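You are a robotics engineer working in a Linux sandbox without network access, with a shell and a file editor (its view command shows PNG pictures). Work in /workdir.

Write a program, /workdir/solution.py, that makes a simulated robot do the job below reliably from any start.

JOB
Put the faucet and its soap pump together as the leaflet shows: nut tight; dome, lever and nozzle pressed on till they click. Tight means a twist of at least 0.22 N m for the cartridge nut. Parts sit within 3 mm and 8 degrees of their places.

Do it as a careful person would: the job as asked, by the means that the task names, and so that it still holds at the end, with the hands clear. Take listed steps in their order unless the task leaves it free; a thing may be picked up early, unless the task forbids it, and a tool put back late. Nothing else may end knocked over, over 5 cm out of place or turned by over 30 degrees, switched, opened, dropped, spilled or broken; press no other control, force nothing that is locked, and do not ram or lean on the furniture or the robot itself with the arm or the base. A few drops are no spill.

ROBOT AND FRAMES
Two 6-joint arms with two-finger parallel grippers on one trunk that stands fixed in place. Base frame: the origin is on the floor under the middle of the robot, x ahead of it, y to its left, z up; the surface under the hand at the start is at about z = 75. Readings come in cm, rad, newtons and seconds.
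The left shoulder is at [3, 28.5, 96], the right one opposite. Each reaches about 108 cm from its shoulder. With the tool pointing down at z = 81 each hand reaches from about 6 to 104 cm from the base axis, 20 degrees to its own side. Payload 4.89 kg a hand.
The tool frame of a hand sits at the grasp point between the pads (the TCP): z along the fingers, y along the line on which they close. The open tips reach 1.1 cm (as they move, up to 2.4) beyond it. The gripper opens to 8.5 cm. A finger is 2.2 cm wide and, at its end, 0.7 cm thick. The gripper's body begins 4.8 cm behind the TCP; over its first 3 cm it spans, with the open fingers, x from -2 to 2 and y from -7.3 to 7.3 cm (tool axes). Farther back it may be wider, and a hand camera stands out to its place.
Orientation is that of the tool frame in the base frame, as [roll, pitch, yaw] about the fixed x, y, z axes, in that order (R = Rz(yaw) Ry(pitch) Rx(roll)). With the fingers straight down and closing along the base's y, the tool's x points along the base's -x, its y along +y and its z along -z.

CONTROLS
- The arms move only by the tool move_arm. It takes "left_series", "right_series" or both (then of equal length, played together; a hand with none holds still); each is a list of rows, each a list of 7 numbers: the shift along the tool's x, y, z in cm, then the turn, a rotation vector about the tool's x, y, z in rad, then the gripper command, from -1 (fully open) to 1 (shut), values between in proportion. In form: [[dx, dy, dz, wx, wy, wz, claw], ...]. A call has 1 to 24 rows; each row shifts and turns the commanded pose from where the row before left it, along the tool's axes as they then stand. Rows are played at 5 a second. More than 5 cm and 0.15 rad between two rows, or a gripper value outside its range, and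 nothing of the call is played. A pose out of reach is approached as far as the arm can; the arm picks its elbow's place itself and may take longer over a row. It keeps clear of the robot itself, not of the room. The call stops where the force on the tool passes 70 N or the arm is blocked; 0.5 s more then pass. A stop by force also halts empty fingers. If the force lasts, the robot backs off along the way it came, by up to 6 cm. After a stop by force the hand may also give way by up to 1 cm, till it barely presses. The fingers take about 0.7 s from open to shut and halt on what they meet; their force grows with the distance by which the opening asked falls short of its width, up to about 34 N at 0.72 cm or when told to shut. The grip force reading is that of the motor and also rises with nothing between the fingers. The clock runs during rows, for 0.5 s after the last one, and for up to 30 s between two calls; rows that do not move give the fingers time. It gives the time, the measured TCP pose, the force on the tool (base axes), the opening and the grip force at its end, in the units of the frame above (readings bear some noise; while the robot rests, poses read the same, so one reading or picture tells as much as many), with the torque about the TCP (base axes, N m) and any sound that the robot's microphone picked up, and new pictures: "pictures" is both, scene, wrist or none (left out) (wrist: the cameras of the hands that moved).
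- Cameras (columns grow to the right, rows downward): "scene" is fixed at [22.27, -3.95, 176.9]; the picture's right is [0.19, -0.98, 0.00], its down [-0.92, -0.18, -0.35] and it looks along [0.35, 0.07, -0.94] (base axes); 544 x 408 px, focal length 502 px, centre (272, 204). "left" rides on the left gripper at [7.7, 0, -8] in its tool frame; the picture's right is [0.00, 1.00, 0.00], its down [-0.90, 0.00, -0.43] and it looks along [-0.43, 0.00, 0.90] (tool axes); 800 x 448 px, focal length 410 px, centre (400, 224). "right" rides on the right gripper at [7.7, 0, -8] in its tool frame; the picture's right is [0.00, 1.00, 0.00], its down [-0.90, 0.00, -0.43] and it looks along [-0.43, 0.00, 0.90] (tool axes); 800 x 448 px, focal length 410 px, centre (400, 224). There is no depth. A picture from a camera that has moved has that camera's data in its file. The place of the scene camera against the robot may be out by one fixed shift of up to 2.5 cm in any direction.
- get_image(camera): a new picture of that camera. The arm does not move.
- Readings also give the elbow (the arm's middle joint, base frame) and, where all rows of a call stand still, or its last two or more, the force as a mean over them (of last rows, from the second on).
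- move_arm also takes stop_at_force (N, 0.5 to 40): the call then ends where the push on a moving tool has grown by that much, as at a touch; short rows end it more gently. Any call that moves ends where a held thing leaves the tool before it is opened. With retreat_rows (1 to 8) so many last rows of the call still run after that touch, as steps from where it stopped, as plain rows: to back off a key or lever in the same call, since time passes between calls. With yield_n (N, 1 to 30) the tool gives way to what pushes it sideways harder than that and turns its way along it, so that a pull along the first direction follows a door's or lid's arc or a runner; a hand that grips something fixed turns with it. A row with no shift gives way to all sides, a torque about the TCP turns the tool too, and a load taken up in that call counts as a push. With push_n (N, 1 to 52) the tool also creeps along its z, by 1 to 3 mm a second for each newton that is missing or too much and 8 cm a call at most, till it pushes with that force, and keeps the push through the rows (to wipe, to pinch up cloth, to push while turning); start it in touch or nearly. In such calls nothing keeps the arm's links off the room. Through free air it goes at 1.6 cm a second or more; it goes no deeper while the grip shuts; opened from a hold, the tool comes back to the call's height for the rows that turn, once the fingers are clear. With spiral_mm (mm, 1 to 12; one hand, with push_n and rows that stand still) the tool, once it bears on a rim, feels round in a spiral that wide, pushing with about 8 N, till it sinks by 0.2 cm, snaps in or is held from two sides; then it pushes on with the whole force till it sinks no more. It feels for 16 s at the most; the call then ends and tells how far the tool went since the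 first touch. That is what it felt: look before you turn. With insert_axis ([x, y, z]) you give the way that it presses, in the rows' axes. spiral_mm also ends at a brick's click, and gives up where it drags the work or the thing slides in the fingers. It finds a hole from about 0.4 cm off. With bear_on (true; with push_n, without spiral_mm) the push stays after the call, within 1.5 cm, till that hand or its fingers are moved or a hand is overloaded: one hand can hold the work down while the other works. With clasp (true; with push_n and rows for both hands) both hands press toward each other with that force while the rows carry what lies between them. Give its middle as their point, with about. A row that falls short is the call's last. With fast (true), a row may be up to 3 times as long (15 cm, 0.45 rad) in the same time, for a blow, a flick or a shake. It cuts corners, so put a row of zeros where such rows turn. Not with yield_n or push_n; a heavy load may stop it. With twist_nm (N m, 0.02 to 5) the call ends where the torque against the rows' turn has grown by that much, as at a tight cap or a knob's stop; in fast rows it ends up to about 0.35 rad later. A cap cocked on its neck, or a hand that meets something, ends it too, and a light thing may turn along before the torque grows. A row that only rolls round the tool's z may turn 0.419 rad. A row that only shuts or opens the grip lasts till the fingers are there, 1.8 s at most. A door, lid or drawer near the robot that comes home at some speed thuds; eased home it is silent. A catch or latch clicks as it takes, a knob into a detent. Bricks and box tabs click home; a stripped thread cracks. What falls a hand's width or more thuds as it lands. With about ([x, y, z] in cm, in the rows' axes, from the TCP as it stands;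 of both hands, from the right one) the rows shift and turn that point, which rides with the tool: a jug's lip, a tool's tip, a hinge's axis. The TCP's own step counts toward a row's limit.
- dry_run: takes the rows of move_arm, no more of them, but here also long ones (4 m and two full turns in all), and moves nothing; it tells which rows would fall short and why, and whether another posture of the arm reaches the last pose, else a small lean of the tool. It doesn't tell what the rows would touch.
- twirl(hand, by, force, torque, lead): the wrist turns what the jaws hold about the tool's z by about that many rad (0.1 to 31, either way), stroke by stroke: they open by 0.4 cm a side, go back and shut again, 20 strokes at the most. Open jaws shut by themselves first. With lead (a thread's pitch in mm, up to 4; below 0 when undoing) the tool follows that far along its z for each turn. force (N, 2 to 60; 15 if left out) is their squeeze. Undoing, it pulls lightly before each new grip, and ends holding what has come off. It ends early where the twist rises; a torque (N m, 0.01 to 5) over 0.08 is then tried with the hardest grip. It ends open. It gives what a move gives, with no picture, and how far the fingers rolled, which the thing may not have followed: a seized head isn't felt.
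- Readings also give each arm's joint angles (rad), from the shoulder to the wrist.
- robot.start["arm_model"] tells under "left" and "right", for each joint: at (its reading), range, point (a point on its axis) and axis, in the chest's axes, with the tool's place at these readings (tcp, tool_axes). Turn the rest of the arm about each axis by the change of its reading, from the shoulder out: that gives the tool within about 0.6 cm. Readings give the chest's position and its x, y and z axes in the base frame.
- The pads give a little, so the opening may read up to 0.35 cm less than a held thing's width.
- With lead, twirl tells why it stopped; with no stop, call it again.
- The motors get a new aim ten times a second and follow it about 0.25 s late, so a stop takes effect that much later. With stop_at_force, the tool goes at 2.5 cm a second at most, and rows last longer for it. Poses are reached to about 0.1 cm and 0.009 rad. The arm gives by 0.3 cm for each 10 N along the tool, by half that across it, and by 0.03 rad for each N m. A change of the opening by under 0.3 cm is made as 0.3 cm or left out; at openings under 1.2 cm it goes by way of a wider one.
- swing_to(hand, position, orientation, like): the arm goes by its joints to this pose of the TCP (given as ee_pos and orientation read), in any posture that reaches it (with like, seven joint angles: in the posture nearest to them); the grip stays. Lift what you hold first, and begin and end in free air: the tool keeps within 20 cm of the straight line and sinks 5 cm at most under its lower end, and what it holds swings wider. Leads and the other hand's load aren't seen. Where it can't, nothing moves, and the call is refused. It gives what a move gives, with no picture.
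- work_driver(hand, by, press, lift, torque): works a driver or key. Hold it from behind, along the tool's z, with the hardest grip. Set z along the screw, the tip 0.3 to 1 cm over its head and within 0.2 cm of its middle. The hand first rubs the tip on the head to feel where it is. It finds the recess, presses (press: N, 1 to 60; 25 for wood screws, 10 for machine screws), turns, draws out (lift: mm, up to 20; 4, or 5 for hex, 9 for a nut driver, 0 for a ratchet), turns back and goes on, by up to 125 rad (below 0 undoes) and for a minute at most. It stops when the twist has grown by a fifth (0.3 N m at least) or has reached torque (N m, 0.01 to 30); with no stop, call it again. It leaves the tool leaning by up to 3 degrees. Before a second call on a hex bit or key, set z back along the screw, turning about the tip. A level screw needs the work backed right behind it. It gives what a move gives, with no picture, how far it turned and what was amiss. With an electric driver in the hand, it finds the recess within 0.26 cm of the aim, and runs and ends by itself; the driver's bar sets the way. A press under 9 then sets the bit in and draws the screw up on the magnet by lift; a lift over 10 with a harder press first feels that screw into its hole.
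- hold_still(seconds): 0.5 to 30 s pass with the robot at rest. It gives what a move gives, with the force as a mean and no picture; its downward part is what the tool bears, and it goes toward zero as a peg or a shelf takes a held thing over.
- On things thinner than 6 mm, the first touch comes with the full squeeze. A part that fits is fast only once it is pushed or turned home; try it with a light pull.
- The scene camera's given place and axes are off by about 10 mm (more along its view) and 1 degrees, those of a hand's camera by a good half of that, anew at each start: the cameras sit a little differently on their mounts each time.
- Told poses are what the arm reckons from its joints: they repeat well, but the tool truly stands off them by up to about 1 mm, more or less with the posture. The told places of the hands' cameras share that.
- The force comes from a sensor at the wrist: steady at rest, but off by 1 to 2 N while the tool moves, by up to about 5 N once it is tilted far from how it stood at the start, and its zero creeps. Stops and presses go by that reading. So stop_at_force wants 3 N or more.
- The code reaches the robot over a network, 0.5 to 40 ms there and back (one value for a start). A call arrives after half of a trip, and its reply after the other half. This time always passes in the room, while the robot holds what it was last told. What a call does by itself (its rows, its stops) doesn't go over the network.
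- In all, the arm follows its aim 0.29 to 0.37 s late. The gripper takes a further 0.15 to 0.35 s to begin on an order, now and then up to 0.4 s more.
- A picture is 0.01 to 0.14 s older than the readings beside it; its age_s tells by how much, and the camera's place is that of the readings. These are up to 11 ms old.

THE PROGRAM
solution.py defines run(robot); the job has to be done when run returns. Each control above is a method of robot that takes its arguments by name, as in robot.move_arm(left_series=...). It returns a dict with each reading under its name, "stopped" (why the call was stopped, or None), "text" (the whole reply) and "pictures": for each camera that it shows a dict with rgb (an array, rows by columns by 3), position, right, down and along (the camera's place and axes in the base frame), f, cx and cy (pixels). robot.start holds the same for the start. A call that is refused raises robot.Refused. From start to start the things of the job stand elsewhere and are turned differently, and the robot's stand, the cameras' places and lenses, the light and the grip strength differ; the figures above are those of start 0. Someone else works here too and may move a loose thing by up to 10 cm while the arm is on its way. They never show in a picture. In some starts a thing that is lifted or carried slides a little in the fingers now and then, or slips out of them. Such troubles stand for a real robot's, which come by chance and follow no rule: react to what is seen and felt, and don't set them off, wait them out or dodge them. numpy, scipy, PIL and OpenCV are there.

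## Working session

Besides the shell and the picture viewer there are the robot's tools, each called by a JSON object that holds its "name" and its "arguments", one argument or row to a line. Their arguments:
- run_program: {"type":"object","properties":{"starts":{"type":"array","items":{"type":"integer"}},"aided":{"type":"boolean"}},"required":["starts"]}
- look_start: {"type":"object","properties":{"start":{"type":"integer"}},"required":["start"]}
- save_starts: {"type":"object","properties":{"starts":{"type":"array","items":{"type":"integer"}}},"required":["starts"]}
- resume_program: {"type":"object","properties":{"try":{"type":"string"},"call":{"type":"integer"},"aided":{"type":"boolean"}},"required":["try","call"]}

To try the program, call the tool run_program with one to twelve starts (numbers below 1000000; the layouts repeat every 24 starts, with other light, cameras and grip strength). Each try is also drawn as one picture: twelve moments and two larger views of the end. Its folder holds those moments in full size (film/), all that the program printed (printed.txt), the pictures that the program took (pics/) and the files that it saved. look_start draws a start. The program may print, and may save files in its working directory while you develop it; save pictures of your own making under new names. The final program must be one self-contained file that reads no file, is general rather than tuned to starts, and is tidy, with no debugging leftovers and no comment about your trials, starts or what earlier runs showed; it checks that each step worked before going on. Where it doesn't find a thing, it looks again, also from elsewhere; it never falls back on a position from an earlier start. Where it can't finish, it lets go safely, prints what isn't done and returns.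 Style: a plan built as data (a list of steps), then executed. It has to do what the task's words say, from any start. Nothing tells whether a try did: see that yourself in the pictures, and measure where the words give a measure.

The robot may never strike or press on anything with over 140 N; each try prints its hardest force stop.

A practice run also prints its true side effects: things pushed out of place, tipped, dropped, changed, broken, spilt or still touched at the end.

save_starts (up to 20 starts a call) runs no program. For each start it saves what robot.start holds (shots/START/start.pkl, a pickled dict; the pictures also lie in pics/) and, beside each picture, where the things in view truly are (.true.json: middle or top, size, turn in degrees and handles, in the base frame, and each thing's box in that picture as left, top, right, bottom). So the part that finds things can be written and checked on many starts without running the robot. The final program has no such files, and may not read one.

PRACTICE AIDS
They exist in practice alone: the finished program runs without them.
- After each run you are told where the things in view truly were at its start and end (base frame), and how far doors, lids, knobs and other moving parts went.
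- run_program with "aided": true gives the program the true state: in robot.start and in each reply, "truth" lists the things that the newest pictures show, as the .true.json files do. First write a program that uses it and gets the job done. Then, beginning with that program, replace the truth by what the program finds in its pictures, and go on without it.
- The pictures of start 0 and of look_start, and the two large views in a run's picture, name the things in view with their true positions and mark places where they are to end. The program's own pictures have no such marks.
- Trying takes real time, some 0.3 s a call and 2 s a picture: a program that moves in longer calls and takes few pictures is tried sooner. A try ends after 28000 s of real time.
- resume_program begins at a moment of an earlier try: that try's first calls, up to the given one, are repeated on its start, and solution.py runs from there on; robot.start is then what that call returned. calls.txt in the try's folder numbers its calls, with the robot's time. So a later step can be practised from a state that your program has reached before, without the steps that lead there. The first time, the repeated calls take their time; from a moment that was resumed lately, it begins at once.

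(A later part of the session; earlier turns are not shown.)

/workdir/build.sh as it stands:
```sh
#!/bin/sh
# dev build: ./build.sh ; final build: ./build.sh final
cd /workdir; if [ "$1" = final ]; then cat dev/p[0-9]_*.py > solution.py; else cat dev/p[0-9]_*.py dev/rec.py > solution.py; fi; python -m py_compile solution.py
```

```bash
cd /workdir; cat dev/p4_arm.py dev/p6_planner.py dev/p9_plan.py
```

```text
# ---------------------------------------------------------------------------------------- arms

DOWN = turn(Y, np.pi)
CAMERA_MOUNT = shift(7.7, 0, -8) @ turn(Y, -0.445)


class Trouble(Exception):
    """A step did not go as planned."""


class Lost(Trouble):
    """A part is nowhere to be seen, so that trying again is of no use."""


def camera_above(target, distance, azimuth=0.0, slant=0.0):
    """The tool pose whose camera looks at the target, slanting toward the azimuth."""
    return (shift(*target) @ turn(Z, azimuth) @ turn(Y, -slant) @ shift(z=distance) @ DOWN @ inverse(CAMERA_MOUNT))


def swing_and_spin(pose):
    """A tool's attitude as a spin about the vertical followed by a swing away from it."""
    swing = turn_onto(-Z, pose[:3, 2])
    return rotvec(swing), heading(-(inverse(swing) @ pose)[:3, 0])


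def pose_gap(a, b):
    """How far two poses are apart, a turn counting as it would move a point 10 cm out."""
    return norm(to_twist(inverse(a) @ b) * [1, 1, 1, 10, 10, 10])


def claw_for(opening):
    return float(np.clip(1 - 2 * opening / FULL_OPENING, -1, 1))


class Arm:
    def __init__(self, robot, name):
        self.robot, self.name = robot, name
        self.side = 1 if name == "left" else -1
        self.camera = Camera()
        self.claw = -1.0
        self.load = None        # the held thing, in the tool frame
        self.load_width = 0.0
        self.clicks = 0
        self.note(robot.start)
        model = robot.start["arm_model"][name]
        chest = np.array(robot.start["chest position"])
        base, shoulder, _, elbow, wrist1, wrist2, wrist3 = np.array(model["point"]) + chest
        across = np.array(model["axis"][1])
        self.base = base
        self.offsets = [(point - base) @ across for point in (shoulder, elbow, wrist2)]
        self.upper = norm(np.cross(elbow - shoulder, across))
        self.fore, self.wrist = norm(wrist1 - elbow), abs((wrist3 - wrist2) @ model["axis"][5])
        self.tool_length = abs((model["tcp"] + chest - wrist2) @ model["axis"][6])

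    def note(self, reply):
        self.reply = reply
        self.pose = shift(*reply[f"{self.name}_ee_pos"])
        self.pose[:3, :3] = Rotation.from_euler("xyz", reply[f"{self.name}_orientation"]).as_matrix()
        self.opening = reply[f"{self.name}_grip_width"]
        self.clicks += "snap" in str(reply.get("heard"))

    def wrist_joints(self, pose):
        """The arm's plane (ahead and across), the axis of its middle wrist joint, and its three wrist points."""
        wrist3 = pose[:3, 3] - self.tool_length * pose[:3, 2]
        bearing = heading(wrist3 - self.base) - np.arcsin(self.offsets[2] / max(norm((wrist3 - self.base)[:2]), 20))
        ahead, across = turn(Z, bearing)[:3, :2].T
        outward = np.cross(pose[:3, 2], across)
        outward /= norm(outward) + 1e-9
        wrist2 = wrist3 - self.wrist * outward
        return ahead, across, outward, wrist2 + (self.offsets[1] - self.offsets[2]) * across, wrist2, wrist3

    def reined(self, pose):
        """The pose drawn level toward the shoulder as far as it is out of reach."""
        for _ in range(3):
            ahead, _, _, wrist1, _, _ = self.wrist_joints(pose)
            limit = np.sqrt(max((self.upper + self.fore - 1.7) ** 2 - (wrist1[2] - self.base[2]) ** 2, 0))
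            excess = (wrist1 - self.base) @ ahead - limit
            if excess <= 0:
                break
            pose = shift(*-excess * ahead) @ pose
        return pose

    def roll(self, pose):
        """The angle of the arm's last joint."""
        outward = self.wrist_joints(pose)[2]
        return np.arctan2(np.cross(-outward, pose[:3, 0]) @ pose[:3, 2], -outward @ pose[:3, 0])

    def reaches(self, pose):
        """Whether the pose lies well within what the joints allow."""
        ahead, across, _, wrist1, _, _ = self.wrist_joints(pose)
        x, z = (wrist1 - self.base) @ ahead, wrist1[2] - self.base[2]
        return (20 < np.hypot(x, z) < self.upper + self.fore - 1.5 and x > 8
                and abs(self.roll(pose)) < 2.95 and abs(pose[:3, 2] @ across) < 0.9)

    def links(self, pose):
        """Points along the arm's links, with the radius at each."""
        ahead, across, outward, wrist1, wrist2, wrist3 = self.wrist_joints(pose)
        x, z = (wrist1 - self.base) @ ahead, wrist1[2] - self.base[2]
        cosine = (self.upper ** 2 + x * x + z * z - self.fore ** 2) / (2 * self.upper * np.hypot(x, z))
        rise = np.arctan2(z, x) + np.arccos(np.clip(cosine, -1, 1))
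        bend = self.base + self.upper * (np.cos(rise) * ahead + np.sin(rise) * Z)
        shoulder, elbow = self.offsets[0] * across, self.offsets[1] * across
        links = [(self.base + shoulder, bend + shoulder, 6.0), (bend + elbow, wrist1, 5.0),
                 (wrist1 + self.side * 2 * across, wrist2, 4.6), (wrist2 - 2 * outward, wrist3 + 2 * outward, 4.6),
                 (wrist3, wrist3 + 6 * pose[:3, 2], 4.2)]
        points = [np.linspace(a, b, 2 + int(norm(b - a) / 4)) for a, b, _ in links]
        return np.vstack(points), np.repeat([radius for _, _, radius in links], list(map(len, points)))

    def between(self, start, end, step):
        """Poses on a straight way to the end, turning the way round that the wrist allows."""
        (swing0, spin0), (swing1, spin1) = swing_and_spin(start), swing_and_spin(end)
        spin = wrap(spin1 - spin0)
        spin += 2 * np.pi * round((self.roll(start) - self.roll(end) - spin) / (2 * np.pi))
        count = int(max(norm(end[:3, 3] - start[:3, 3]) / step, np.hypot(spin, norm(swing1 - swing0)) / 0.11) + 0.98)
        return [*(shift(*(start[:3, 3] + t * (end[:3, 3] - start[:3, 3]))) @ turn(swing0 + t * (swing1 - swing0))
                  @ turn(Z, spin0 + t * spin) @ DOWN for t in np.arange(1, count) / max(count, 1)), end]

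    def way(self, *waypoints, step):
        corners = [self.pose, *waypoints]
        return [pose for a, b in zip(corners, corners[1:]) for pose in self.between(a, b, step)]

    @property
    def height(self):
        return self.pose[2, 3]

    def at_height(self, height):
        return shift(z=height - self.height) @ self.pose

    def is_at(self, pose, tolerance):
        return pose_gap(self.pose, pose) < tolerance

    def stopped_by(self, reason):
        return reason in (self.reply["stopped"] or "")

    def play(self, poses, **options):
        """Runs through the poses; returns whether it got to the last one."""
        for first in range(0, len(poses), 24):
            chunk = [self.pose, *poses[first:first + 24]]
            rows = [[*map(float, to_twist(inverse(a) @ b)), self.claw] for a, b in zip(chunk, chunk[1:])]
            self.note(self.robot.move_arm(**{f"{self.name}_series": rows}, pictures="none", **options))
            if self.load and (self.opening < max(self.load_width - 0.8, 0.15) or self.stopped_by("left the tool")):
                self.load = None
                raise Trouble("the part slipped out of the fingers")
            if self.reply["stopped"] or not self.is_at(chunk[-1], 0.35):
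                return False
        return True

    def follow(self, *waypoints, step=4.0):
        poses = self.way(*waypoints, step=step)
        for _ in range(6):
            if self.play(poses + poses[-1:]):
                return
            if self.reply["stopped"] and not self.stopped_by("left the tool"):
                break
            nearest = np.argmin([pose_gap(self.pose, pose) for pose in poses])
            poses = self.way(poses[nearest], step=step) + poses[nearest + 1:]
        raise Trouble(f"the {self.name} arm did not get through: {self.reply['stopped'] or 'it fell short'}")

    def feel(self, goal, force=5.0):
        """Moves slowly toward the goal; returns how far short of it a touch ended the move."""
        for _ in range(3):
            poses = self.way(goal, step=0.45)
            if self.play(poses + poses[-1:], stop_at_force=force) or self.reply["stopped"]:
                break
        return norm(goal[:3, 3] - self.pose[:3, 3]) if self.reply["stopped"] else 0.0

    def press(self, force, **options):
        """Pushes straight down."""
        self.play([self.pose] * 12, push_n=force, insert_axis=list(map(float, -self.pose[2, :3])), **options)

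    def twirl(self, angle, torque):
        """Turns the nut between the fingers; returns whether it came to bear that torque."""
        self.note(self.robot.twirl(hand=self.name, by=angle, torque=torque, lead=float(np.copysign(2, angle)), force=25))
        self.claw = claw_for(self.opening)
        return self.stopped_by("rose to the torque")

    def set_opening(self, opening):
        self.claw = claw_for(opening)
        self.play([self.pose])

    def release(self):
        self.load = None
        self.set_opening(self.opening + 0.9)

    def back_off(self, distance):
        self.follow(self.reined(self.pose @ shift(z=-distance)), step=1.6)

    def look(self):
        reply = self.robot.get_image(camera=self.name)
        return View(reply["pictures"][self.name], self.camera, self.pose, self.opening)


# ------------------------------------------------------------------------------------- planning

APPROACH = 7.0
SPINS = np.arange(-12, 12) * np.pi / 12
STEEPEST = 1.0          # how far the fingers may slant from the vertical


@dataclass(eq=False)
class Grasp:
    """One way to take a thing and to bring it to a goal."""
    arm: Arm
    thing: Thing
    kind: Kind
    grip: Grip
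    hold: np.ndarray        # the tool's pose in the thing's frame
    opening: float
    goals: Callable         # for a hold and its width, the pairs of cost and pose that would do, cheapest first
    fitting: bool           # whether the goals are the thing's place in the assembly
    cost: float
    goal: np.ndarray = None
    slide: np.ndarray = None


def any_of(*poses):
    """Goals that are equally good, however the thing is held."""
    return lambda hold, width: [(0.0, pose) for pose in poses]


def cheapest(*options):
    return min(options, key=lambda option: option[0])


def crowding(clearance):
    return 3 * np.exp(min((0.2 - clearance) / 0.25, 6))


def hand_at(tool, opening):
    return carry(tool, hand_skin(round(opening, 1)))


def above_table(tool, opening):
    """The tool pose raised as far as it takes to keep the hand off the table."""
    return shift(z=max(0, TABLE + 0.12 - hand_at(tool, opening)[:, 2].min())) @ tool


def fits_around(shape, hold, grip, opening):
    """Whether the hand gets round the shape and its pads close on nothing but the grip."""
    skin = carry(inverse(hold), shape.skin)
    return (fingers(round(grip.width, 1)).distance(skin).min() > -0.12
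            and fingers(round(opening, 1)).distance(skin).min() > 0.15
            and shape.distance(hand_at(hold, opening)).min() > 0.15)


def holds(thing, kind, fitting):
    """The ways to put the pads on the thing, each with the cost of being awkward."""
    for rank, grip in enumerate(kind.grips[:1] if fitting else kind.grips):
        frame = thing.pose @ grip.frame
        spins = SPINS[::24 // grip.sides] if grip.sides else SPINS + heading(frame[2]) * (norm(frame[2, :2]) > 0.3)
        for spin, pitch in itertools.product(spins, SPINS[abs(SPINS) < (kind.slant if fitting else 4)]):
            tool = frame @ turn(Z, spin) @ DOWN @ turn(Y, pitch) @ shift(z=grip.reach - tip_reach(grip.width))
            slant = lean(tool @ DOWN)
            if slant > STEEPEST:
                continue
            raised = above_table(tool, grip.width)
            rise, hold = raised[2, 3] - tool[2, 3], inverse(thing.pose) @ raised
            cost = 1.5 * slant + 6 * max(0, slant - 0.8) + 3 * rise + 0.5 * rank
            if fitting:
                cost += 4 * abs(pitch) + kind.keyed * 1.2 * (1 - hold[0, 0])
            for spare, narrow in ((1.4, 0), (0.7, 1.5)):
                if rise < min(grip.reach + 0.05, 0.7) and above_table(raised, grip.width + spare)[2, 3] < raised[2, 3] + 0.1:
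                    yield cost + narrow, grip, hold, grip.width + spare


def attitude_to_set_down(kind, hold, opening):
    """The cost and pose of the best way to let a part go on the table so that it ends as upright as may be."""
    shape, axis, hand = kind.shape, hold[:3, 2], hand_at(hold, opening)
    best = 25.0, shape.lying(axis, TABLE + max(0, (hand @ axis).max() - (shape.skin @ axis).max() + 0.1))
    for rest in ways_to_lie(kind):
        if not kind.keyed:
            rest = carry(turn(Z, heading(axis)), rest)
        toward = rotvec(turn_onto(rest, axis))
        for tip in np.arange(0, min(norm(toward), 0.85) + 1e-6, 0.14):
            down, beyond = (carry(turn(toward / (norm(toward) + 1e-9), angle), rest) for angle in (tip, tip + 0.15))
            if tip and angle_between(shape.settled(beyond), rest) > 0.3:
                break
            slant, fall = angle_between(down, axis), max(0, (hand @ down).max() - (shape.skin @ down).max() + 0.1)
            if slant < STEEPEST and fall < 0.6:
                cost = 5 * angle_between(rest, -Z) + 3 * tip + 1.5 * slant + 6 * max(0, slant - 0.8) + 3 * fall
                best = cheapest(best, (cost, shape.lying(down, TABLE + fall)))
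    return best


class Planner:
    def __init__(self, bench, arms):
        self.bench, self.arms = bench, arms
        self.tried = []         # the tool poses of earlier grasps; a new try differs from them

    def arm_clearance(self, arm, tool):
        """How far the arm's links stay from everything."""
        points, radii = arm.links(tool)
        gaps = [points[:, 2] - TABLE, self.bench.clutter.query(points, distance_upper_bound=10)[0]]
        gaps += [thing.distance(points) for thing in self.bench.others()
                 if norm(points - thing.middle).min() < thing.shape.reach + 10]
        return (np.min(gaps, axis=0) - radii).min()

    def clutter_gap(self, points):
        low = points[points[:, 2] < TABLE + 14]
        return self.bench.clutter.query(low, distance_upper_bound=3.4)[0].min(initial=3.4) - 0.4

    def is_free(self, arm, tool):
        hand = hand_at(tool, arm.opening)
        return (arm.reaches(tool) and self.arm_clearance(arm, tool) > 2
                and min(gap(hand, self.bench.others()), self.clutter_gap(hand)) > 2)

    def hand_cost(self, tool, opening, others):
        """How crowded it is for the hand at the pose and on its way down to there."""
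        poses = [shift(z=up) @ tool @ shift(z=-back) for back, up in ((0, 0), (2.5, 0), (5, 0), (APPROACH, 0), (APPROACH, 5))]
        points = np.vstack([hand_at(pose, opening) for pose in poses])
        return crowding(gap(points, others, 2)) + min(crowding(self.clutter_gap(points)), 8)

    def reach_cost(self, arm, tool):
        poses = tool, tool @ shift(z=-APPROACH)
        if not all(map(arm.reaches, poses)):
            return np.inf
        roll = abs(arm.roll(tool))
        return (crowding(min(self.arm_clearance(arm, pose) for pose in poses) - 1.5)
                + 0.1 * roll + 2 * max(0, roll - 2.5) + 0.02 * norm(tool[:2, 3] - arm.base[:2]))

    def hidden_cost(self, thing, tool):
        """How much of the thing is hidden from the hand's camera on the way in."""
        skin, cost = thin(thing.skin, 30), 0.0
        for back, weight in ((APPROACH, 3), (0, 1.5)):
            eye = (tool @ shift(z=-back) @ CAMERA_MOUNT)[:3, 3]
            cost += weight * np.mean(np.any([other.hides(skin, eye) for other in self.bench.around(thing)], axis=0))
        return cost

    def place(self, grasp, start, bar):
        """The cost and pose of the grasp's best goal below the bar, for a tool that comes from start."""
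        arm, best, others = grasp.arm, (bar, None), self.bench.others(grasp.thing)
        for cost, goal in itertools.islice(grasp.goals(grasp.hold, grasp.grip.width), 150):
            if cost + 1.5 >= best[0]:
                break
            tool = goal @ grasp.hold
            cost += self.reach_cost(arm, tool) + 0.2 * abs(arm.roll(tool) - arm.roll(start))
            if cost < best[0]:
                cost += self.hand_cost(tool @ shift(z=-1.0), grasp.grip.width + 0.8, others)
                best = cheapest(best, (cost, goal))
        return best

    def upright_hand(self, spot, opening, thing):
        """The arm and the tool pose that come down best on a spot over the thing."""
        tools = [spot @ turn(Z, spin) @ DOWN for spin in SPINS]
        others = self.bench.others(thing)
        return min(itertools.product(self.arms, tools), key=lambda way: self.reach_cost(*way) + self.hidden_cost(thing, way[1])
                   + self.hand_cost(way[1], opening, others) + 0.02 * pose_gap(way[0].pose, way[1]))

    def exits(self, thing):
        """The sideways shifts after which the thing lifts clear, as (cost, shift, way), cheapest first."""
        others, skin = self.bench.others(thing), thing.skin
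        snug = min(gap(skin, others, 1), 0.25)
        found = []
        for length, angle in [(0, 0), *itertools.product((0.7, 1.5, 2.5, 4, 6), SPINS[::2])]:
            if found and 0.4 * length > found[0][0] + 1:
                break
            slide = length * turn(Z, angle)[:3, 0]
            way = [slide * share + 0.3 * Z for share in (0.3, 0.6, 1) if length] + [slide + z * Z for z in range(1, 14)]
            clearance = gap(np.vstack([skin + offset for offset in way]), others, 2) + 0.25 - snug
            found = sorted([*found, (0.4 * length + crowding(clearance), slide, way)], key=lambda option: option[0])
        return found

    def way_out(self, grasp, exits):
        """The cost and the sideways shift of the best exit for hand and thing together."""
        others, hand = self.bench.others(grasp.thing), hand_at(grasp.thing.pose @ grasp.hold, grasp.grip.width)
        best = np.inf, np.zeros(3)
        for cost, slide, way in exits:
            if cost >= best[0]:
                break
            cost += crowding(gap(np.vstack([hand + offset for offset in way[::2]]), others, 2) + 0.3)
            best = cheapest(best, (cost, slide))
        return best

    def choose(self, things, kind, goals, fitting=False, lifting=True):
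        """The cheapest way to take one of the things and bring it to one of the goals, or None."""
        best, bar = None, 60
        exits = {thing: self.exits(thing) if lifting else [(0, np.zeros(3), [np.zeros(3)])] for thing in things}
        options = [(cost + exits[thing][0][0], *option, thing) for thing in things for cost, *option in holds(thing, kind, fitting)]
        for least, grip, hold, opening, thing in sorted(options, key=lambda option: option[0]):
            tool = thing.pose @ hold
            if least + 2.5 >= bar or not fits_around(thing.shape, hold, grip, opening):
                continue
            goal_cost = next(iter(goals(hold, grip.width)), (np.inf,))[0] + 1.5
            reach = {arm: least + self.reach_cost(arm, tool) for arm in self.arms if least + goal_cost + 1 < bar}
            if min(reach.values(), default=np.inf) + goal_cost >= bar:
                continue
            crowd = self.hand_cost(tool, opening, self.bench.others(thing)) + self.hidden_cost(thing, tool)
            crowd += 1.5 * sum(pose_gap(tool, earlier) < 6 for earlier in self.tried)
            for arm in self.arms:
                grasp = Grasp(arm, thing, kind, grip, hold, opening, goals, fitting, reach[arm] + crowd)
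                cost, grasp.goal = self.place(grasp, tool, bar - grasp.cost)
                if grasp.goal is not None:
                    extra, grasp.slide = self.way_out(grasp, exits[thing])
                    grasp.cost += cost + extra - exits[thing][0][0]
                    if grasp.cost < bar:
                        best, bar = grasp, grasp.cost
        return best

    def resting_places(self, thing, kind, keep_clear=()):
        """Goals on the bare bench, near the thing and with room for the hand all round."""
        bench = self.bench
        taken = cKDTree(np.vstack([other.skin[:, :2] for other in (*bench.others(thing), *keep_clear)]
                                  + [bench.clutter.data[:, :2]]))
        spots = np.array([spot[:2] for spot in bench.ground()[::6, ::6].reshape(-1, 3) if bench.holds(spot, 7)])
        rooms = taken.query(spots)[0]
        costs = 0.06 * norm(spots - thing.middle[:2]) + 0.5 * np.maximum(0, min(kind.shape.reach + 5, 11) - rooms)
        ranked = [(costs[i], spots[i]) for i in np.argsort(costs) if rooms[i] > 4.5][:40]

        def goals(hold, width):
            cost, attitude = attitude_to_set_down(kind, hold, width)
            attitude = shift(*-carry(attitude, kind.shape.middle)[:2]) @ attitude
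            for (extra, spot), yaw in itertools.product(ranked, SPINS[::2]):
                goal = shift(*spot) @ turn(Z, yaw) @ attitude
                skin = carry(goal, thin(kind.shape.skin, 40))
                if taken.query(skin[:, :2])[0].min() > 2.5 and all(bench.holds(point, 3) for point in skin[::5]):
                    yield cost + extra, goal
        return goals

    def terrain(self, margin):
        """A function that tells by how much some points have to rise to pass over everything."""
        def cells(points):
            return tuple(np.clip(np.rint(2 * points[:, :2] + (0, 200)).astype(int), 0, (279, 399)).T)

        tops = np.vstack([self.bench.clutter.data, *(thing.skin for thing in self.bench.others())])
        heights = np.full((280, 400), TABLE, np.float32)
        np.maximum.at(heights, cells(tops), tops[:, 2])
        heights = cv2.dilate(heights, cv2.getStructuringElement(cv2.MORPH_ELLIPSE, (2 * round(2 * margin) + 1,) * 2))
        return lambda points: (heights[cells(points)] + margin - points[:, 2]).max()

    def route(self, arm, goal, step):
        """Waypoints to the goal that pass over everything; a part is carried as low as that allows."""
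        lack = self.terrain(1.5 if arm.load else 3.0)
        body = hand_skin(round(max(arm.opening, (1 - arm.claw) * FULL_OPENING / 2), 1))
        poses = [arm.pose, *arm.way(goal, step=step)]
        heights = np.array([pose[2, 3] for pose in poses])
        if arm.load:
            body = np.vstack([body, arm.load.skin])
            heights[1:-1] = heights.min()

        def at(pose, height):
            return arm.reined(shift(z=height - pose[2, 3]) @ pose)

        def passing_height(pose, height):
            while height < 128:
                short = lack(carry(at(pose, height), body))
                if short < 0.05 and self.arm_clearance(arm, at(pose, height)) > 1:
                    return height
                height += short if short >= 0.05 else 1.0
            raise Trouble(f"there is no clear way for the {arm.name} arm")

        for spread in (3, 1):
            heights = ndimage.maximum_filter1d(list(map(passing_height, poses, heights)), spread)
            heights = np.minimum(np.maximum.accumulate(heights), np.maximum.accumulate(heights[::-1])[::-1])
        return [*map(at, poses, heights), goal]


# ----------------------------------------------------------------------------------------- plan

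@dataclass(frozen=True, eq=False)
class Step:
    title: str
    action: Callable
    kind: Kind = None
    seat: np.ndarray = None     # where the part ends, in the deck's frame
    mouth: float = 0.0          # its height over the deck where its close fit begins
    clear: float = 0.0          # its height over the deck where it passes over all that is in place
    rest: float = 0.25          # how far above its seat it may come to bear
    depth: float = -0.3         # how far above its seat the hand stops if it does not bear
    straddle: float = 0.0       # the opening with which the fingertips press on its top


PLAN = [
    Step("find the deck and the parts", Fitter.survey),
    Step("lower bearing ring over the body", Fitter.slide_in, ring, shift(z=0.8), 8.2, 8.2, rest=3.0, depth=0.95),
    Step("make room for the spout", Fitter.make_room, spout, SPOUT_SEAT),
    Step("spout over the body", Fitter.slide_in, spout, SPOUT_SEAT, 8.2, 8.2),
    Step("upper bearing ring over the body", Fitter.slide_in, ring, shift(z=6.3), 8.2, 8.2),
    Step("cartridge into the body, key in the slot", Fitter.slide_in, cartridge, shift(z=4.9), 8.2, 8.2),
    Step("cartridge nut screwed tight", Fitter.screw_on, nut, shift(z=7.05), 8.4, 11.4, rest=0.85),
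    Step("dome pressed on", Fitter.snap_on, dome, shift(z=7.05), 8.85, 11.4, rest=0.7, straddle=2.6),
    Step("lever pressed on", Fitter.snap_on, lever, shift(z=10.03), 11.4, 11.4, rest=0.7),
    Step("soap pump into its flange", Fitter.slide_in, pump, shift(0, PUMP_SEAT, -1.8), 1.2, 1.2),
    Step("nozzle pressed on", Fitter.snap_on, nozzle, NOZZLE_SEAT, 4.05, 4.05, rest=0.7),
    Step("nozzle facing front", Fitter.turn_to_front, nozzle, NOZZLE_SEAT),
    Step("spout facing front", Fitter.turn_to_front, spout, SPOUT_SEAT),
]


def run(robot):
    fitter = Fitter(robot)
    for index, step in enumerate(PLAN):
        try:
            fitter.carry_out(step)
        except (Trouble, robot.Refused) as trouble:
            print(f"Stopped because {trouble}. Not done: {'; '.join(left.title for left in PLAN[index:])}.")
            break
    else:
        print("The faucet and its soap pump are assembled.")
    with contextlib.suppress(Trouble, robot.Refused):
        fitter.empty_hands()
    for arm in fitter.arms:
        with contextlib.suppress(Trouble, robot.Refused):
            fitter.park(arm)
```

```bash
cd /workdir; cat dev/p5_bench.py dev/rec.py dev/summ.py; ./build.sh
```

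```text
# --------------------------------------------------------------------------------------- bench

SEEN = 0.36
FINE = (4, 3, 2, 1.5, 1, 1)
LOOSELY = (0.6, 0.6, 0.4, 0.15, 0.15, 0.2)


def level(pose, height):
    """The pose stood upright at a height."""
    return shift(*pose[:2, 3], height) @ turn(Z, heading(pose[:3, 0]))


def best_of(things):
    return max(things, key=lambda thing: thing.score, default=None)


def turned_to_key(thing, views, screens):
    """A cartridge turned about its axis to where the views show its white key."""
    face = np.array([(1.85, y, z) for y in (-0.15, 0.15) for z in np.linspace(1.1, 2.8, 5)])
    scores = {}
    for yaw in np.arange(72) * np.pi / 36:
        points = carry(thing.pose @ turn(Z, yaw), face)
        turned = Thing(thing.shape, thing.pose @ turn(Z, yaw))
        white = [view.tint_at(points[view.shows(points, (turned, *screens))], PLAIN) for view in views]
        scores[yaw] = (np.concatenate(white).sum() + 0.2 * 3) / (sum(map(len, white)) + 3)
    smooth = ndimage.gaussian_filter1d(list(scores.values()), 1.0, mode="wrap")
    return Thing(thing.shape, thing.pose @ turn(Z, list(scores)[np.argmax(smooth)]))


class Bench:
    """What is known of the workplace."""

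    def __init__(self, deck):
        self.deck = deck
        self.leaflet = None
        self.loose = {}         # thing: kind
        self.fitted = []
        self.outline = None
        self.clutter = cKDTree(np.zeros((1, 3)))

    @property
    def fixed(self):
        stand = [Thing(LEAFLET_STAND, self.leaflet.pose)] if self.leaflet else []
        return [self.deck, Thing(DECK_FEET, self.deck.pose), *stand, *self.fitted]

    def others(self, thing=None):
        return [other for other in (*self.fixed, *self.loose) if other is not thing]

    def around(self, thing):
        """The things that may hide this one."""
        return [other for other in self.others(thing)
                if norm((other.middle - thing.middle)[:2]) < other.shape.reach + thing.shape.reach + 6]

    def area(self, xs=(-36, 34), ys=(-42, 56)):
        corners = carry(self.deck.pose, [(x, y, 0) for x in xs for y in ys])
        return corners.min(0), corners.max(0)

    def find_leaflet(self, views):
        atlas = Atlas(views, *self.area((-36, -8), (-25, 25)), [self.deck], rim=23)
        yaws = heading(self.deck.pose[:3, 0]) + np.arange(-0.3, 0.31, 0.02)
        found = best_of(fit(Thing(LEAFLET, foot.pose), views, [1, 3, 0.01, 0.001, 0.001, 0.05], (10, 8, 6, 4, 3, 2),
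                            [self.deck]) for foot in atlas.search(LEAFLET_FOOT, [shift(z=TABLE)], yaws, 5))
        self.leaflet = found if found.score > 0.25 else None

    def refit(self, thing, kind, views, slack):
        """The thing fitted to the four nearest views that show it."""
        screens = self.around(thing)
        shares = {view: view.share_of(thing, screens) for view in views}
        near = sorted((view for view in views if shares[view] > 0.3),
                      key=lambda view: norm(view.eye - thing.middle) / shares[view])[:4]
        if not near:
            return Thing(thing.shape, thing.pose)
        if kind is cartridge:
            thing = turned_to_key(fit(thing, near, slack, FINE[:3], screens), views, screens)
        widths = FINE if min(norm(view.eye - thing.middle) for view in near) > 34 else (7, 6, 5, *FINE)
        return self.judged(fit(thing, near, slack, widths, screens), near, screens)

    def judged(self, thing, views, screens):
        """The thing scored without the edges that the assembly would show anyway."""
        assembly = [self.deck, *self.fitted]
        if thing.score > 0.3 and gap(thin(thing.skin, 150), assembly, 1) < 1:
            thing.score = support(thing, views, screens, assembly)
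        return thing

    def missing(self):
        kinds = list(LOOSE)
        for shape in (thing.shape for thing in (*self.loose, *self.fitted)):
            kinds.remove(next(kind for kind in kinds if kind.shape is shape))
        return kinds

    def find_standing(self, kinds, views, low, high):
        """Searches the views for things of these kinds that lie as they were laid out."""
        atlas = Atlas(views, low, high, self.fixed)
        for kind in kinds:
            places = atlas.search(kind.shape, kind.rests, all_yaws(kind.shape) if kind.keyed else [0], 5, self.bears)
            found = best_of(self.refit(place, kind, views, kind.slack) for place in places)
            if found and found.score > SEEN and self.bears(found):
                self.loose[found] = kind

    def find_fallen(self, kind, views, low, high, leaning=False):
        """The likely poses of a part that may lie any way up, on the bench or on something else."""
        atlas = Atlas(views, low, high, self.fixed)
        heights = (TABLE, DECK_TOP) if leaning else (TABLE, TABLE + 1.2, DECK_TOP)
        rests = [*kind.rests, *(kind.shape.lying(down, z) for down in ways_to_lie(kind, leaning) for z in heights)]
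        places = atlas.search(kind.shape, rests, all_yaws(kind.shape), 16, self.bears)
        return list(filter(self.bears, (self.refit(place, kind, views, LOOSELY) for place in places)))

    def bears(self, thing):
        """Whether the thing could lie so: over the bench, on it or on something, and not inside anything."""
        skin, others = thing.skin, self.others()
        touches = skin[:, 2].min() < TABLE + 0.5 or gap(thin(skin, 150), others, 1) < 0.5
        return self.holds(thing.middle, -2) and touches and skin[:, 2].min() > TABLE - 0.6 and not overlaps(thing, others)

    def holds(self, point, margin):
        return cv2.pointPolygonTest(self.outline, tuple(map(float, point[:2])), True) > margin

    def of_kind(self, kind):
        return [thing for thing in self.loose if self.loose[thing] is kind]

    def supposing(self, gone, *fitted):
        """The bench as it would be without one thing and with more fitted ones."""
        bench = copy.copy(self)
        bench.loose = {thing: kind for thing, kind in self.loose.items() if thing is not gone}
        bench.fitted = [thing for thing in (*self.fitted, *fitted) if thing is not gone]
        return bench

    def update(self, old, new):
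        if old in self.loose:
            self.loose[new] = self.loose.pop(old)
        else:
            self.fitted[self.fitted.index(old)] = new

    def forget(self, thing):
        self.loose.pop(thing, None)

    def forget_vanished(self, views):
        """Drops the loose things whose places the views show without them; returns whether there were any."""
        gone = []
        for thing, kind in self.loose.items():
            screens = self.around(thing)
            clear = [view for view in views if view.share_of(thing, screens) > 0.6
                     and (view.eye - thing.middle)[2] > 0.65 * norm(view.eye - thing.middle)]
            if clear and fit(thing, clear, 0.3 * np.array(kind.slack), FINE[:3], screens).score < 0.2:
                gone.append(thing)
        for thing in gone:
            self.forget(thing)
        return bool(gone)

    def bareness(self, points, views, screens, tints=(BENCH, BLUE)):
        """For each point, the best sign that bare bench shows behind it; below 0 where no view reaches."""
        bare = np.full(len(points), -1.0)
        for view in views:
            seen = view.holds(view.project(points))
            pixels = np.rint(view.project(points[seen])).astype(int)
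            seen[seen] = view.open_area(screens, TABLE)[pixels[:, 1], pixels[:, 0]] > 0
            sign = np.max([view.tint_at(points[seen], tint) for tint in tints], axis=0)
            bare[seen] = np.maximum(bare[seen], sign)
        return bare

    def ground(self):
        low, high = self.area()
        return np.mgrid[low[0]:high[0]:0.5, low[1]:high[1]:0.5, TABLE:TABLE + 0.1][..., 0].transpose(1, 2, 0)

    def find_outline(self, views):
        grid = self.ground()
        bare = self.bareness(grid.reshape(-1, 3), views, [], [BENCH]).reshape(grid.shape[:2]) > 0.8
        patches, _ = ndimage.label(ndimage.binary_opening(bare, iterations=2))
        large = (patches > 0) & (np.bincount(patches.ravel())[patches] > 400)
        self.outline = cv2.convexHull(grid[large][:, :2].astype(np.float32))

    def find_clutter(self, views):
        """Carves out what stands on the bench besides the known things."""
        grid = self.ground().reshape(-1, 3)
        bare = self.bareness(grid, views, self.others())
        grid = grid[(bare >= 0) & (bare < 0.4)]
        inside = [self.holds(point, 1) for point in grid]
        known = cKDTree(np.vstack([thing.skin[:, :2] for thing in self.others()]))
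        column = grid[inside & (known.query(grid[:, :2])[0] > 1.2)]
        layers = [np.zeros((1, 3))]
        while len(column) and column[0, 2] < TABLE + 12:
            column = column + 0.75 * Z
            column = column[self.bareness(column, views, []) < 0.4]
            layers.append(column)
        self.clutter = cKDTree(np.vstack(layers))


# ---- development wrapper: records every call and every fit
import pickle as _pickle, time as _time, traceback as _tb
_LOG=[]; _FITS=[]; _OUT=open('dev.txt','w')
def _say(*a):
    print(f'[{len(_LOG)-1}]',*a,file=_OUT); _OUT.flush()
np.set_printoptions(precision=2,suppress=True,linewidth=200)
class _Rec:
    def __init__(s,robot): s._r=robot; s.start=robot.start; s.Refused=robot.Refused; _LOG.append(('start',{},s._pack(robot.start)))
    def _pack(s,rep):
        rep=dict(rep); rep['pictures']={k:{**p,'rgb':cv2.imencode('.png',p['rgb'])[1]} for k,p in (rep.get('pictures') or {}).items()}; return rep
    def __getattr__(s,name):
        def call(**k):
            rep=getattr(s._r,name)(**k); _LOG.append((name,k,s._pack(rep)))
            h=k.get('hand') or ('left' if 'left_series' in k else 'right')
            opts={a:b for a,b in k.items() if 'series' not in a and a!='pictures'}
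            extra=[l for l in rep['text'].split('\n') if not l.startswith(('left_','right_','chest','time_s','left joints','right joints','truth'))]
            rows=k.get(h+'_series',[])
            if name!='get_image' and (opts or extra or (len(rows)==1)):
                _say(name,h[0],len(rows),opts,'pos',rep[h+'_ee_pos'],'F',rep[h+'_force'],'w',rep[h+'_grip_width'],rep[h+'_finger_force'],' / '.join(extra).replace("the force on the tool changed by as much as was asked; the commanded pose now lies on the row's line, as far along as the tool got",'touch'))
            return rep
        return call
_SHAPES={id(v):k for k,v in list(globals().items()) if isinstance(v,Shape)}
_vinit=View.__init__
def _vnew(s,pic,*a,**k): _vinit(s,pic,*a,**k); s.call=len(_LOG)-1
View.__init__=_vnew
_fit=fit
def fit(thing,views,slack,widths,screens=(),axes=None,camera=None):
    out=_fit(thing,views,slack,widths,screens,axes,camera)
    if len(views)==1 and _LOG and views[0].call==len(_LOG)-1 and _STATE.get('busy'):
        n=_SHAPES.get(id(thing.shape)); d=to_twist(inverse(thing.pose)@out.pose)
        _say('  fit',n,round(out.score,2),'moved',d[:3],np.degrees(d[3:]).round(1),'in deck',to_twist(inverse(_STATE['fitter'].bench.deck.pose)@out.pose)[:3])
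        _FITS.append(dict(call=views[0].call,shape=n,pose=out.pose,score=out.score,corr=views[0].camera.correction,screens=[(_SHAPES.get(id(t.shape)),t.pose) for t in screens]))
    return out
_STATE={}
_choose=Planner.choose
def _c(s,things,kind,goals,*a,**k):
    t=_time.process_time(); g=_choose(s,things,kind,goals,*a,**k); _STATE['busy']=True
    if g: _say('CHOOSE',kind.name,g.arm.name,'cost',round(g.cost,1),'at',g.thing.pose[:3,3],'open',round(g.opening-g.grip.width,1),'grip',kind.grips.index(g.grip),'slant',np.degrees(lean(g.thing.pose@g.hold@DOWN)).round(),'goal',g.goal[:3,3].round(),np.degrees(lean(g.goal)).round(),'spin',np.degrees(heading(g.hold[:3,0])).round(),'slide',g.slide[:2],'cpu',round(_time.process_time()-t,1))
    return g
Planner.choose=_c
_ex=Scout.examine
def _e(s,kind,spot,hints=()):
    busy=_STATE.get('busy'); _STATE['busy']=False; t=_time.process_time(); r=_ex(s,kind,spot,hints); _STATE['busy']=busy
    _say('EXAMINE',kind.name,'at',spot,'->',round(r.score,2),r.middle,'lean',np.degrees(lean(r.pose)).round(),'cpu',round(_time.process_time()-t)); 
    _FITS.append(dict(call=len(_LOG)-1,shape=_SHAPES.get(id(r.shape)),pose=r.pose,score=r.score,corr=[a for a in s.arms if a.name==_LOG[-1][1].get('camera')][0].camera.correction,screens=[]))
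    return r
Scout.examine=_e
_co=Fitter.carry_out
def _cc(s,step): _say('STEP',step.title,round(_LOG[-1][2].get('time_s',0))); return _co(s,step)
Fitter.carry_out=_cc
_finit=Fitter.__init__
def _fi(s,*a): _finit(s,*a); _STATE['fitter']=s
Fitter.__init__=_fi
_tinit=Trouble.__init__
def _ti(s,*a): _tinit(s,*a); _say('TROUBLE',*a)
Trouble.__init__=_ti
_run=run
def run(robot):
    rec=_Rec(robot)
    try: _run(rec)
    except Exception: _say(_tb.format_exc()); print(_tb.format_exc().strip().split("\n")[-1][:150])
    finally:
        _pickle.dump(_LOG,open('log.pkl','wb')); _pickle.dump(_FITS,open('fits.pkl','wb'))
import sys,glob,re
for d in sorted(glob.glob(f'/workdir/runs/{sys.argv[1]}*'),key=lambda d:int(d.split('start')[1])):
    try: L=open(d+'/dev.txt').read().split('\n')
    except Exception: print(d,'no log'); continue
    calls=open(d+'/calls.txt').read().strip().split('\n')[-1]
    print('==',d.split('/')[-1],calls[:14],'snaps',sum('snap' in l for l in L))
    last=''
    for l in L:
        if 'CHOOSE' in l: last=' '.join(l.split('CHOOSE')[1].split(' at ')[0].split())
        if 'TROUBLE' in l: print('   ',l.replace('TROUBLE ','')[:110],'|',last)
        if 'thud' in l or 'crack' in l: print('   ',l[:6],'heard',re.findall('thud|crack',l))
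    err=[l for l in L if re.match(r'^\S*(Error|Refused|Exception)',l)]
    if err: print('    EXC',err[-1][:200])
```

{"name": "run_program", "arguments": {
  "starts": [12,22,0,25,27,29]
}}

```text
start 12: the program ran to its end; ended at 822 s after 314 calls; force stops 0; side effects: none; picture: runs/016_start12/film.png
truly, at the start (base frame, cm): bearing ring middle [43.0, 11.4, 75.4], turned -64.0 degrees; bearing ring middle [37.6, -18.3, 75.4], turned -161.0 degrees; swivel spout middle [51.3, 21.5, 80.4], turned -89.0 degrees; faucet cartridge middle [44.7, -9.0, 78.2], turned 66.0 degrees; soap pump middle [60.0, 14.2, 77.9], turned 111.0 degrees; cartridge nut middle [42.4, -27.0, 75.9], turned 55.0 degrees; dome cover middle [46.3, 0.6, 76.3], turned -74.0 degrees; faucet lever middle [59.3, -27.4, 76.9], turned 18.0 degrees; pump nozzle middle [45.0, 31.1, 76.2], turned -127.0 degrees; pump block middle [62.0, 30.5, 76.0], turned -90.0 degrees; spout rest middle [51.7, 21.6, 77.5], turned -89.0 degrees
truly, at the end (base frame, cm): bearing ring middle [56.5, 3.5, 88.7], turned -65.0 degrees; bearing ring middle [56.5, 3.5, 83.2], turned -160.0 degrees; swivel spout middle [49.1, 3.5, 87.6], turned -90.0 degrees; soap pump middle [56.6, -7.5, 83.1], turned 168.0 degrees; dome cover middle [56.5, 3.5, 90.4], turned -134.0 degrees; faucet lever middle [53.4, 3.5, 94.0], turned -90.0 degrees; pump nozzle middle [54.3, -7.4, 85.8], turned -91.0 degrees; oak kick board middle [53.0, -49.9, 80.4], turned -180.0 degrees; board rest middle [53.0, -49.2, 76.3], turned 180.0 degrees; kick board clip middle [45.8, -40.5, 75.7], turned -90.0 degrees; kick board clip middle [58.8, -40.5, 75.7], turned -90.0 degrees; pump block middle [62.0,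 30.5, 76.0], turned -90.0 degrees; spout rest middle [51.7, 21.6, 77.5], turned -89.0 degrees; cabinet floor panel middle [53.0, -70.5, 76.9], turned -90.0 degrees
The faucet and its soap pump are assembled.

start 22: the program ran to its end; ended at 725 s after 266 calls; force stops 0; side effects: none; picture: runs/016_start22/film.png
truly, at the start (base frame, cm): bearing ring middle [46.7, -17.1, 75.4], turned -138.0 degrees; bearing ring middle [41.1, -25.6, 75.4], turned -100.0 degrees; swivel spout middle [63.5, 5.0, 76.9], turned 36.0 degrees; faucet cartridge middle [70.0, -16.0, 78.2], turned 102.0 degrees; soap pump middle [70.3, -7.9, 77.9], turned -53.0 degrees; cartridge nut middle [51.6, -31.2, 75.9], turned -17.0 degrees; dome cover middle [64.1, -25.6, 76.3], turned -155.0 degrees; faucet lever middle [38.4, -46.3, 76.9], turned -6.0 degrees; pump nozzle middle [41.5, 7.2, 76.2], turned -1.0 degrees; pump block middle [62.0, 20.5, 76.0], turned -90.0 degrees; spout rest middle [56.0, 10.6, 77.5], turned -90.0 degrees; kick board clip middle [58.8, -50.5, 75.7], turned -90.0 degrees; oak kick board middle [53.0, -59.9, 80.4], turned -180.0 degrees; kick board clip middle [45.8, -50.5, 75.7], turned -90.0 degrees; board rest middle [53.0, -59.2, 76.3], turned 180.0 degrees
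truly, at the end (base frame, cm): bearing ring middle [56.5, -6.5, 83.2], turned -70.0 degrees; swivel spout middle [49.1, -6.5, 87.6], turned -90.0 degrees; faucet cartridge middle [56.2, -6.5, 90.2], turned -89.0 degrees; soap pump middle [56.5, -17.4, 83.1], turned -26.0 degrees; dome cover middle [56.5, -6.5, 90.4], turned -126.0 degrees; faucet lever middle [53.3, -6.5, 94.0], turned -89.0 degrees; pump nozzle middle [54.2, -17.5, 85.8], turned -88.0 degrees; oak kick board middle [53.0, -59.9, 80.4], turned -180.0 degrees; kick board clip middle [45.8, -50.5, 75.7], turned -90.0 degrees; kick board clip middle [58.8, -50.5, 75.7], turned -90.0 degrees; board rest middle [53.0, -59.2, 76.3], turned 180.0 degrees; pump block middle [62.0, 20.5, 76.0], turned -90.0 degrees
The faucet and its soap pump are assembled.

start 0: the program ran to its end; ended at 776 s after 294 calls; force stops 0; side effects: none; picture: runs/016_start0/film.png
truly, at the start (base frame, cm): bearing ring middle [49.0, -3.9, 75.4], turned -63.0 degrees; bearing ring middle [51.8, -35.0, 75.4], turned -160.0 degrees; swivel spout middle [67.5, 8.0, 78.3], turned -107.0 degrees; faucet cartridge middle [82.8, -29.0, 78.2], turned 67.0 degrees; soap pump middle [48.2, 22.6, 77.9], turned 20.0 degrees; cartridge nut middle [58.3, -7.4, 75.9], turned -45.0 degrees; dome cover middle [60.1, -20.3, 76.3], turned -117.0 degrees; faucet lever middle [74.2, -35.7, 76.9], turned -142.0 degrees; pump nozzle middle [51.8, 3.9, 76.2], turned 97.0 degrees; spout rest middle [65.7, 11.9, 77.5], turned -87.0 degrees; pump block middle [72.0, 25.5, 76.0], turned -90.0 degrees; kick board clip middle [55.8, -45.5, 75.7], turned -90.0 degrees; oak kick board middle [63.0, -54.9, 80.4], turned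 -180.0 degrees; kick board clip middle [68.8, -45.5, 75.7], turned -90.0 degrees
truly, at the end (base frame, cm): bearing ring middle [66.5, -1.5, 88.7], turned -91.0 degrees; bearing ring middle [66.5, -1.5, 83.2], turned -131.0 degrees; swivel spout middle [59.1, -1.5, 87.6], turned -90.0 degrees; soap pump middle [66.5, -12.5, 83.1], turned 21.0 degrees; dome cover middle [66.5, -1.5, 90.4], turned -115.0 degrees; faucet lever middle [63.4, -1.5, 94.0], turned -90.0 degrees; pump nozzle middle [64.2, -12.4, 85.8], turned -91.0 degrees; oak kick board middle [63.0, -54.9, 80.4], turned -180.0 degrees; kick board clip middle [55.8, -45.5, 75.7], turned -90.0 degrees; board rest middle [63.0, -54.2, 76.3], turned 180.0 degrees; kick board clip middle [68.8, -45.5, 75.7], turned -90.0 degrees
The faucet and its soap pump are assembled.

start 25: the program ran to its end; ended at 745 s after 272 calls; force stops 0; side effects: none; picture: runs/016_start25/film.png
truly, at the start (base frame, cm): bearing ring middle [37.7, -14.4, 75.4], turned 147.0 degrees; bearing ring middle [38.0, -36.0, 75.4], turned -5.0 degrees; swivel spout middle [43.7, 23.7, 78.6], turned -86.0 degrees; faucet cartridge middle [64.0, -9.7, 78.2], turned 45.0 degrees; soap pump middle [70.1, 8.2, 77.9], turned -24.0 degrees; cartridge nut middle [45.0, 1.4, 75.9], turned 40.0 degrees; dome cover middle [51.1, -19.8, 76.3], turned -112.0 degrees; faucet lever middle [72.5, -29.1, 76.9], turned -142.0 degrees; pump nozzle middle [47.7, 33.2, 76.2], turned 12.0 degrees; pump block middle [62.0, 30.5, 76.0], turned -90.0 degrees; spout rest middle [56.0, 20.5, 77.5], turned -90.0 degrees; faucet leaflet middle [82.9, 0.0, 88.3], turned -90.0 degrees; kick board clip middle [58.8, -40.5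, 75.7], turned -90.0 degrees
truly, at the end (base frame, cm): bearing ring middle [56.5, 3.5, 88.7], turned 176.0 degrees; bearing ring middle [56.5, 3.5, 83.2], turned 27.0 degrees; swivel spout middle [49.1, 3.5, 87.6], turned -90.0 degrees; soap pump middle [56.5, -7.5, 83.1], turned -32.0 degrees; dome cover middle [56.5, 3.5, 90.4], turned -90.0 degrees; faucet lever middle [53.3, 3.4, 94.0], turned -89.0 degrees; pump nozzle middle [54.2, -7.4, 85.8], turned -92.0 degrees; oak kick board middle [53.0, -49.9, 80.4], turned -180.0 degrees; board rest middle [53.0, -49.2, 76.3], turned -180.0 degrees; kick board clip middle [45.8, -40.5, 75.7], turned -90.0 degrees; kick board clip middle [58.8, -40.5, 75.7], turned -90.0 degrees; pump block middle [62.0, 30.5, 76.0], turned -90.0 degrees; cabinet floor panel middle [53.0, -70.5, 76.9], turned -90.0 degrees; spout rest middle [56.0, 20.5, 77.5], turned -90.0 degrees
The faucet and its soap pump are assembled.

start 27: the program ran to its end; ended at 635 s after 234 calls; force stops 0; side effects: none; picture: runs/016_start27/film.png
truly, at the start (base frame, cm): bearing ring middle [58.8, -30.5, 75.4], turned 115.0 degrees; bearing ring middle [59.0, -43.2, 75.4], turned 165.0 degrees; swivel spout middle [52.9, 10.3, 77.9], turned -70.0 degrees; faucet cartridge middle [76.5, -44.1, 78.2], turned -138.0 degrees; soap pump middle [75.2, -18.5, 77.9], turned -25.0 degrees; cartridge nut middle [67.0, -44.5, 75.9], turned 85.0 degrees; dome cover middle [53.5, -19.1, 76.3], turned 105.0 degrees; faucet lever middle [86.5, -48.2, 76.9], turned 28.0 degrees; pump nozzle middle [76.5, -8.8, 76.2], turned 173.0 degrees; spout rest middle [66.0, 0.5, 77.5], turned -90.0 degrees; pump block middle [72.0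, 10.5, 76.0], turned -90.0 degrees
truly, at the end (base frame, cm): bearing ring middle [66.5, -16.5, 88.7], turned 115.0 degrees; bearing ring middle [66.5, -16.5, 83.2], turned -166.0 degrees; swivel spout middle [59.1, -16.5, 87.6], turned -90.0 degrees; faucet cartridge middle [66.2, -16.5, 90.2], turned -90.0 degrees; soap pump middle [66.5, -27.4, 83.1], turned -28.0 degrees; cartridge nut middle [66.5, -16.5, 90.1], turned 98.0 degrees; dome cover middle [66.5, -16.5, 90.4], turned 104.0 degrees; faucet lever middle [63.3, -16.5, 94.0], turned -90.0 degrees; pump nozzle middle [64.2, -27.5, 85.8], turned -88.0 degrees; kick board clip middle [55.8, -60.5, 75.7], turned -90.0 degrees; oak kick board middle [63.0, -69.9, 80.4], turned -180.0 degrees; kick board clip middle [68.8, -60.5, 75.7], turned -90.0 degrees; board rest middle [63.0, -69.2, 76.3], turned 180.0 degrees
The faucet and its soap pump are assembled.

start 29: the program ran to its end; ended at 3946 s after 1320 calls; force stops 0; side effects: none; picture: runs/016_start29/film.png
truly, at the start (base frame, cm): bearing ring middle [50.7, -3.9, 75.4], turned -140.0 degrees; bearing ring middle [42.3, 11.9, 75.4], turned 104.0 degrees; swivel spout middle [73.1, 10.9, 77.9], turned -174.0 degrees; faucet cartridge middle [52.2, 5.4, 78.2], turned 1.0 degrees; soap pump middle [48.0, 37.4, 77.9], turned -179.0 degrees; cartridge nut middle [86.9, -32.2, 75.9], turned 74.0 degrees; dome cover middle [52.0, -19.3, 76.3], turned 168.0 degrees; faucet lever middle [65.2, -19.3, 76.9], turned -86.0 degrees; pump nozzle middle [49.0, 16.1, 76.2], turned 169.0 degrees; pump block middle [67.0, 35.5, 76.0], turned -90.0 degrees; spout rest middle [61.0, 25.5, 77.5], turned -90.0 degrees; kick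 board clip middle [50.8, -35.5, 75.7], turned -90.0 degrees; oak kick board middle [58.0, -44.9, 80.4], turned -180.0 degrees; kick board clip middle [63.8, -35.5, 75.7], turned -90.0 degrees
truly, at the end (base frame, cm): bearing ring middle [61.5, 8.4, 88.7], turned -141.0 degrees; bearing ring middle [61.5, 8.5, 83.2], turned 106.0 degrees; swivel spout middle [54.2, 8.5, 87.7], turned -90.0 degrees; soap pump middle [48.0, 37.4, 77.9], turned -179.0 degrees; dome cover middle [61.5, 8.5, 90.4], turned -162.0 degrees; faucet lever middle [58.3, 8.5, 94.0], turned -90.0 degrees; pump nozzle middle [49.0, 16.1, 76.2], turned 169.0 degrees; oak kick board middle [58.0, -44.9, 80.4], turned -180.0 degrees; board rest middle [58.0, -44.2, 76.3], turned 180.0 degrees; kick board clip middle [50.8, -35.5, 75.7], turned -90.0 degrees; kick board clip middle [63.8, -35.5, 75.7], turned -90.0 degrees; pump block middle [67.0, 35.5, 76.0], turned -90.0 degrees; cabinet floor panel middle [58.0, -65.5, 76.9], turned -90.0 degrees; spout rest middle [61.0, 25.5, 77.5], turned -90.0 degrees
Stopped because the soap pump is not where it was. Not done: soap pump into its flange; nozzle pressed on; nozzle facing front; spout facing front.
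```

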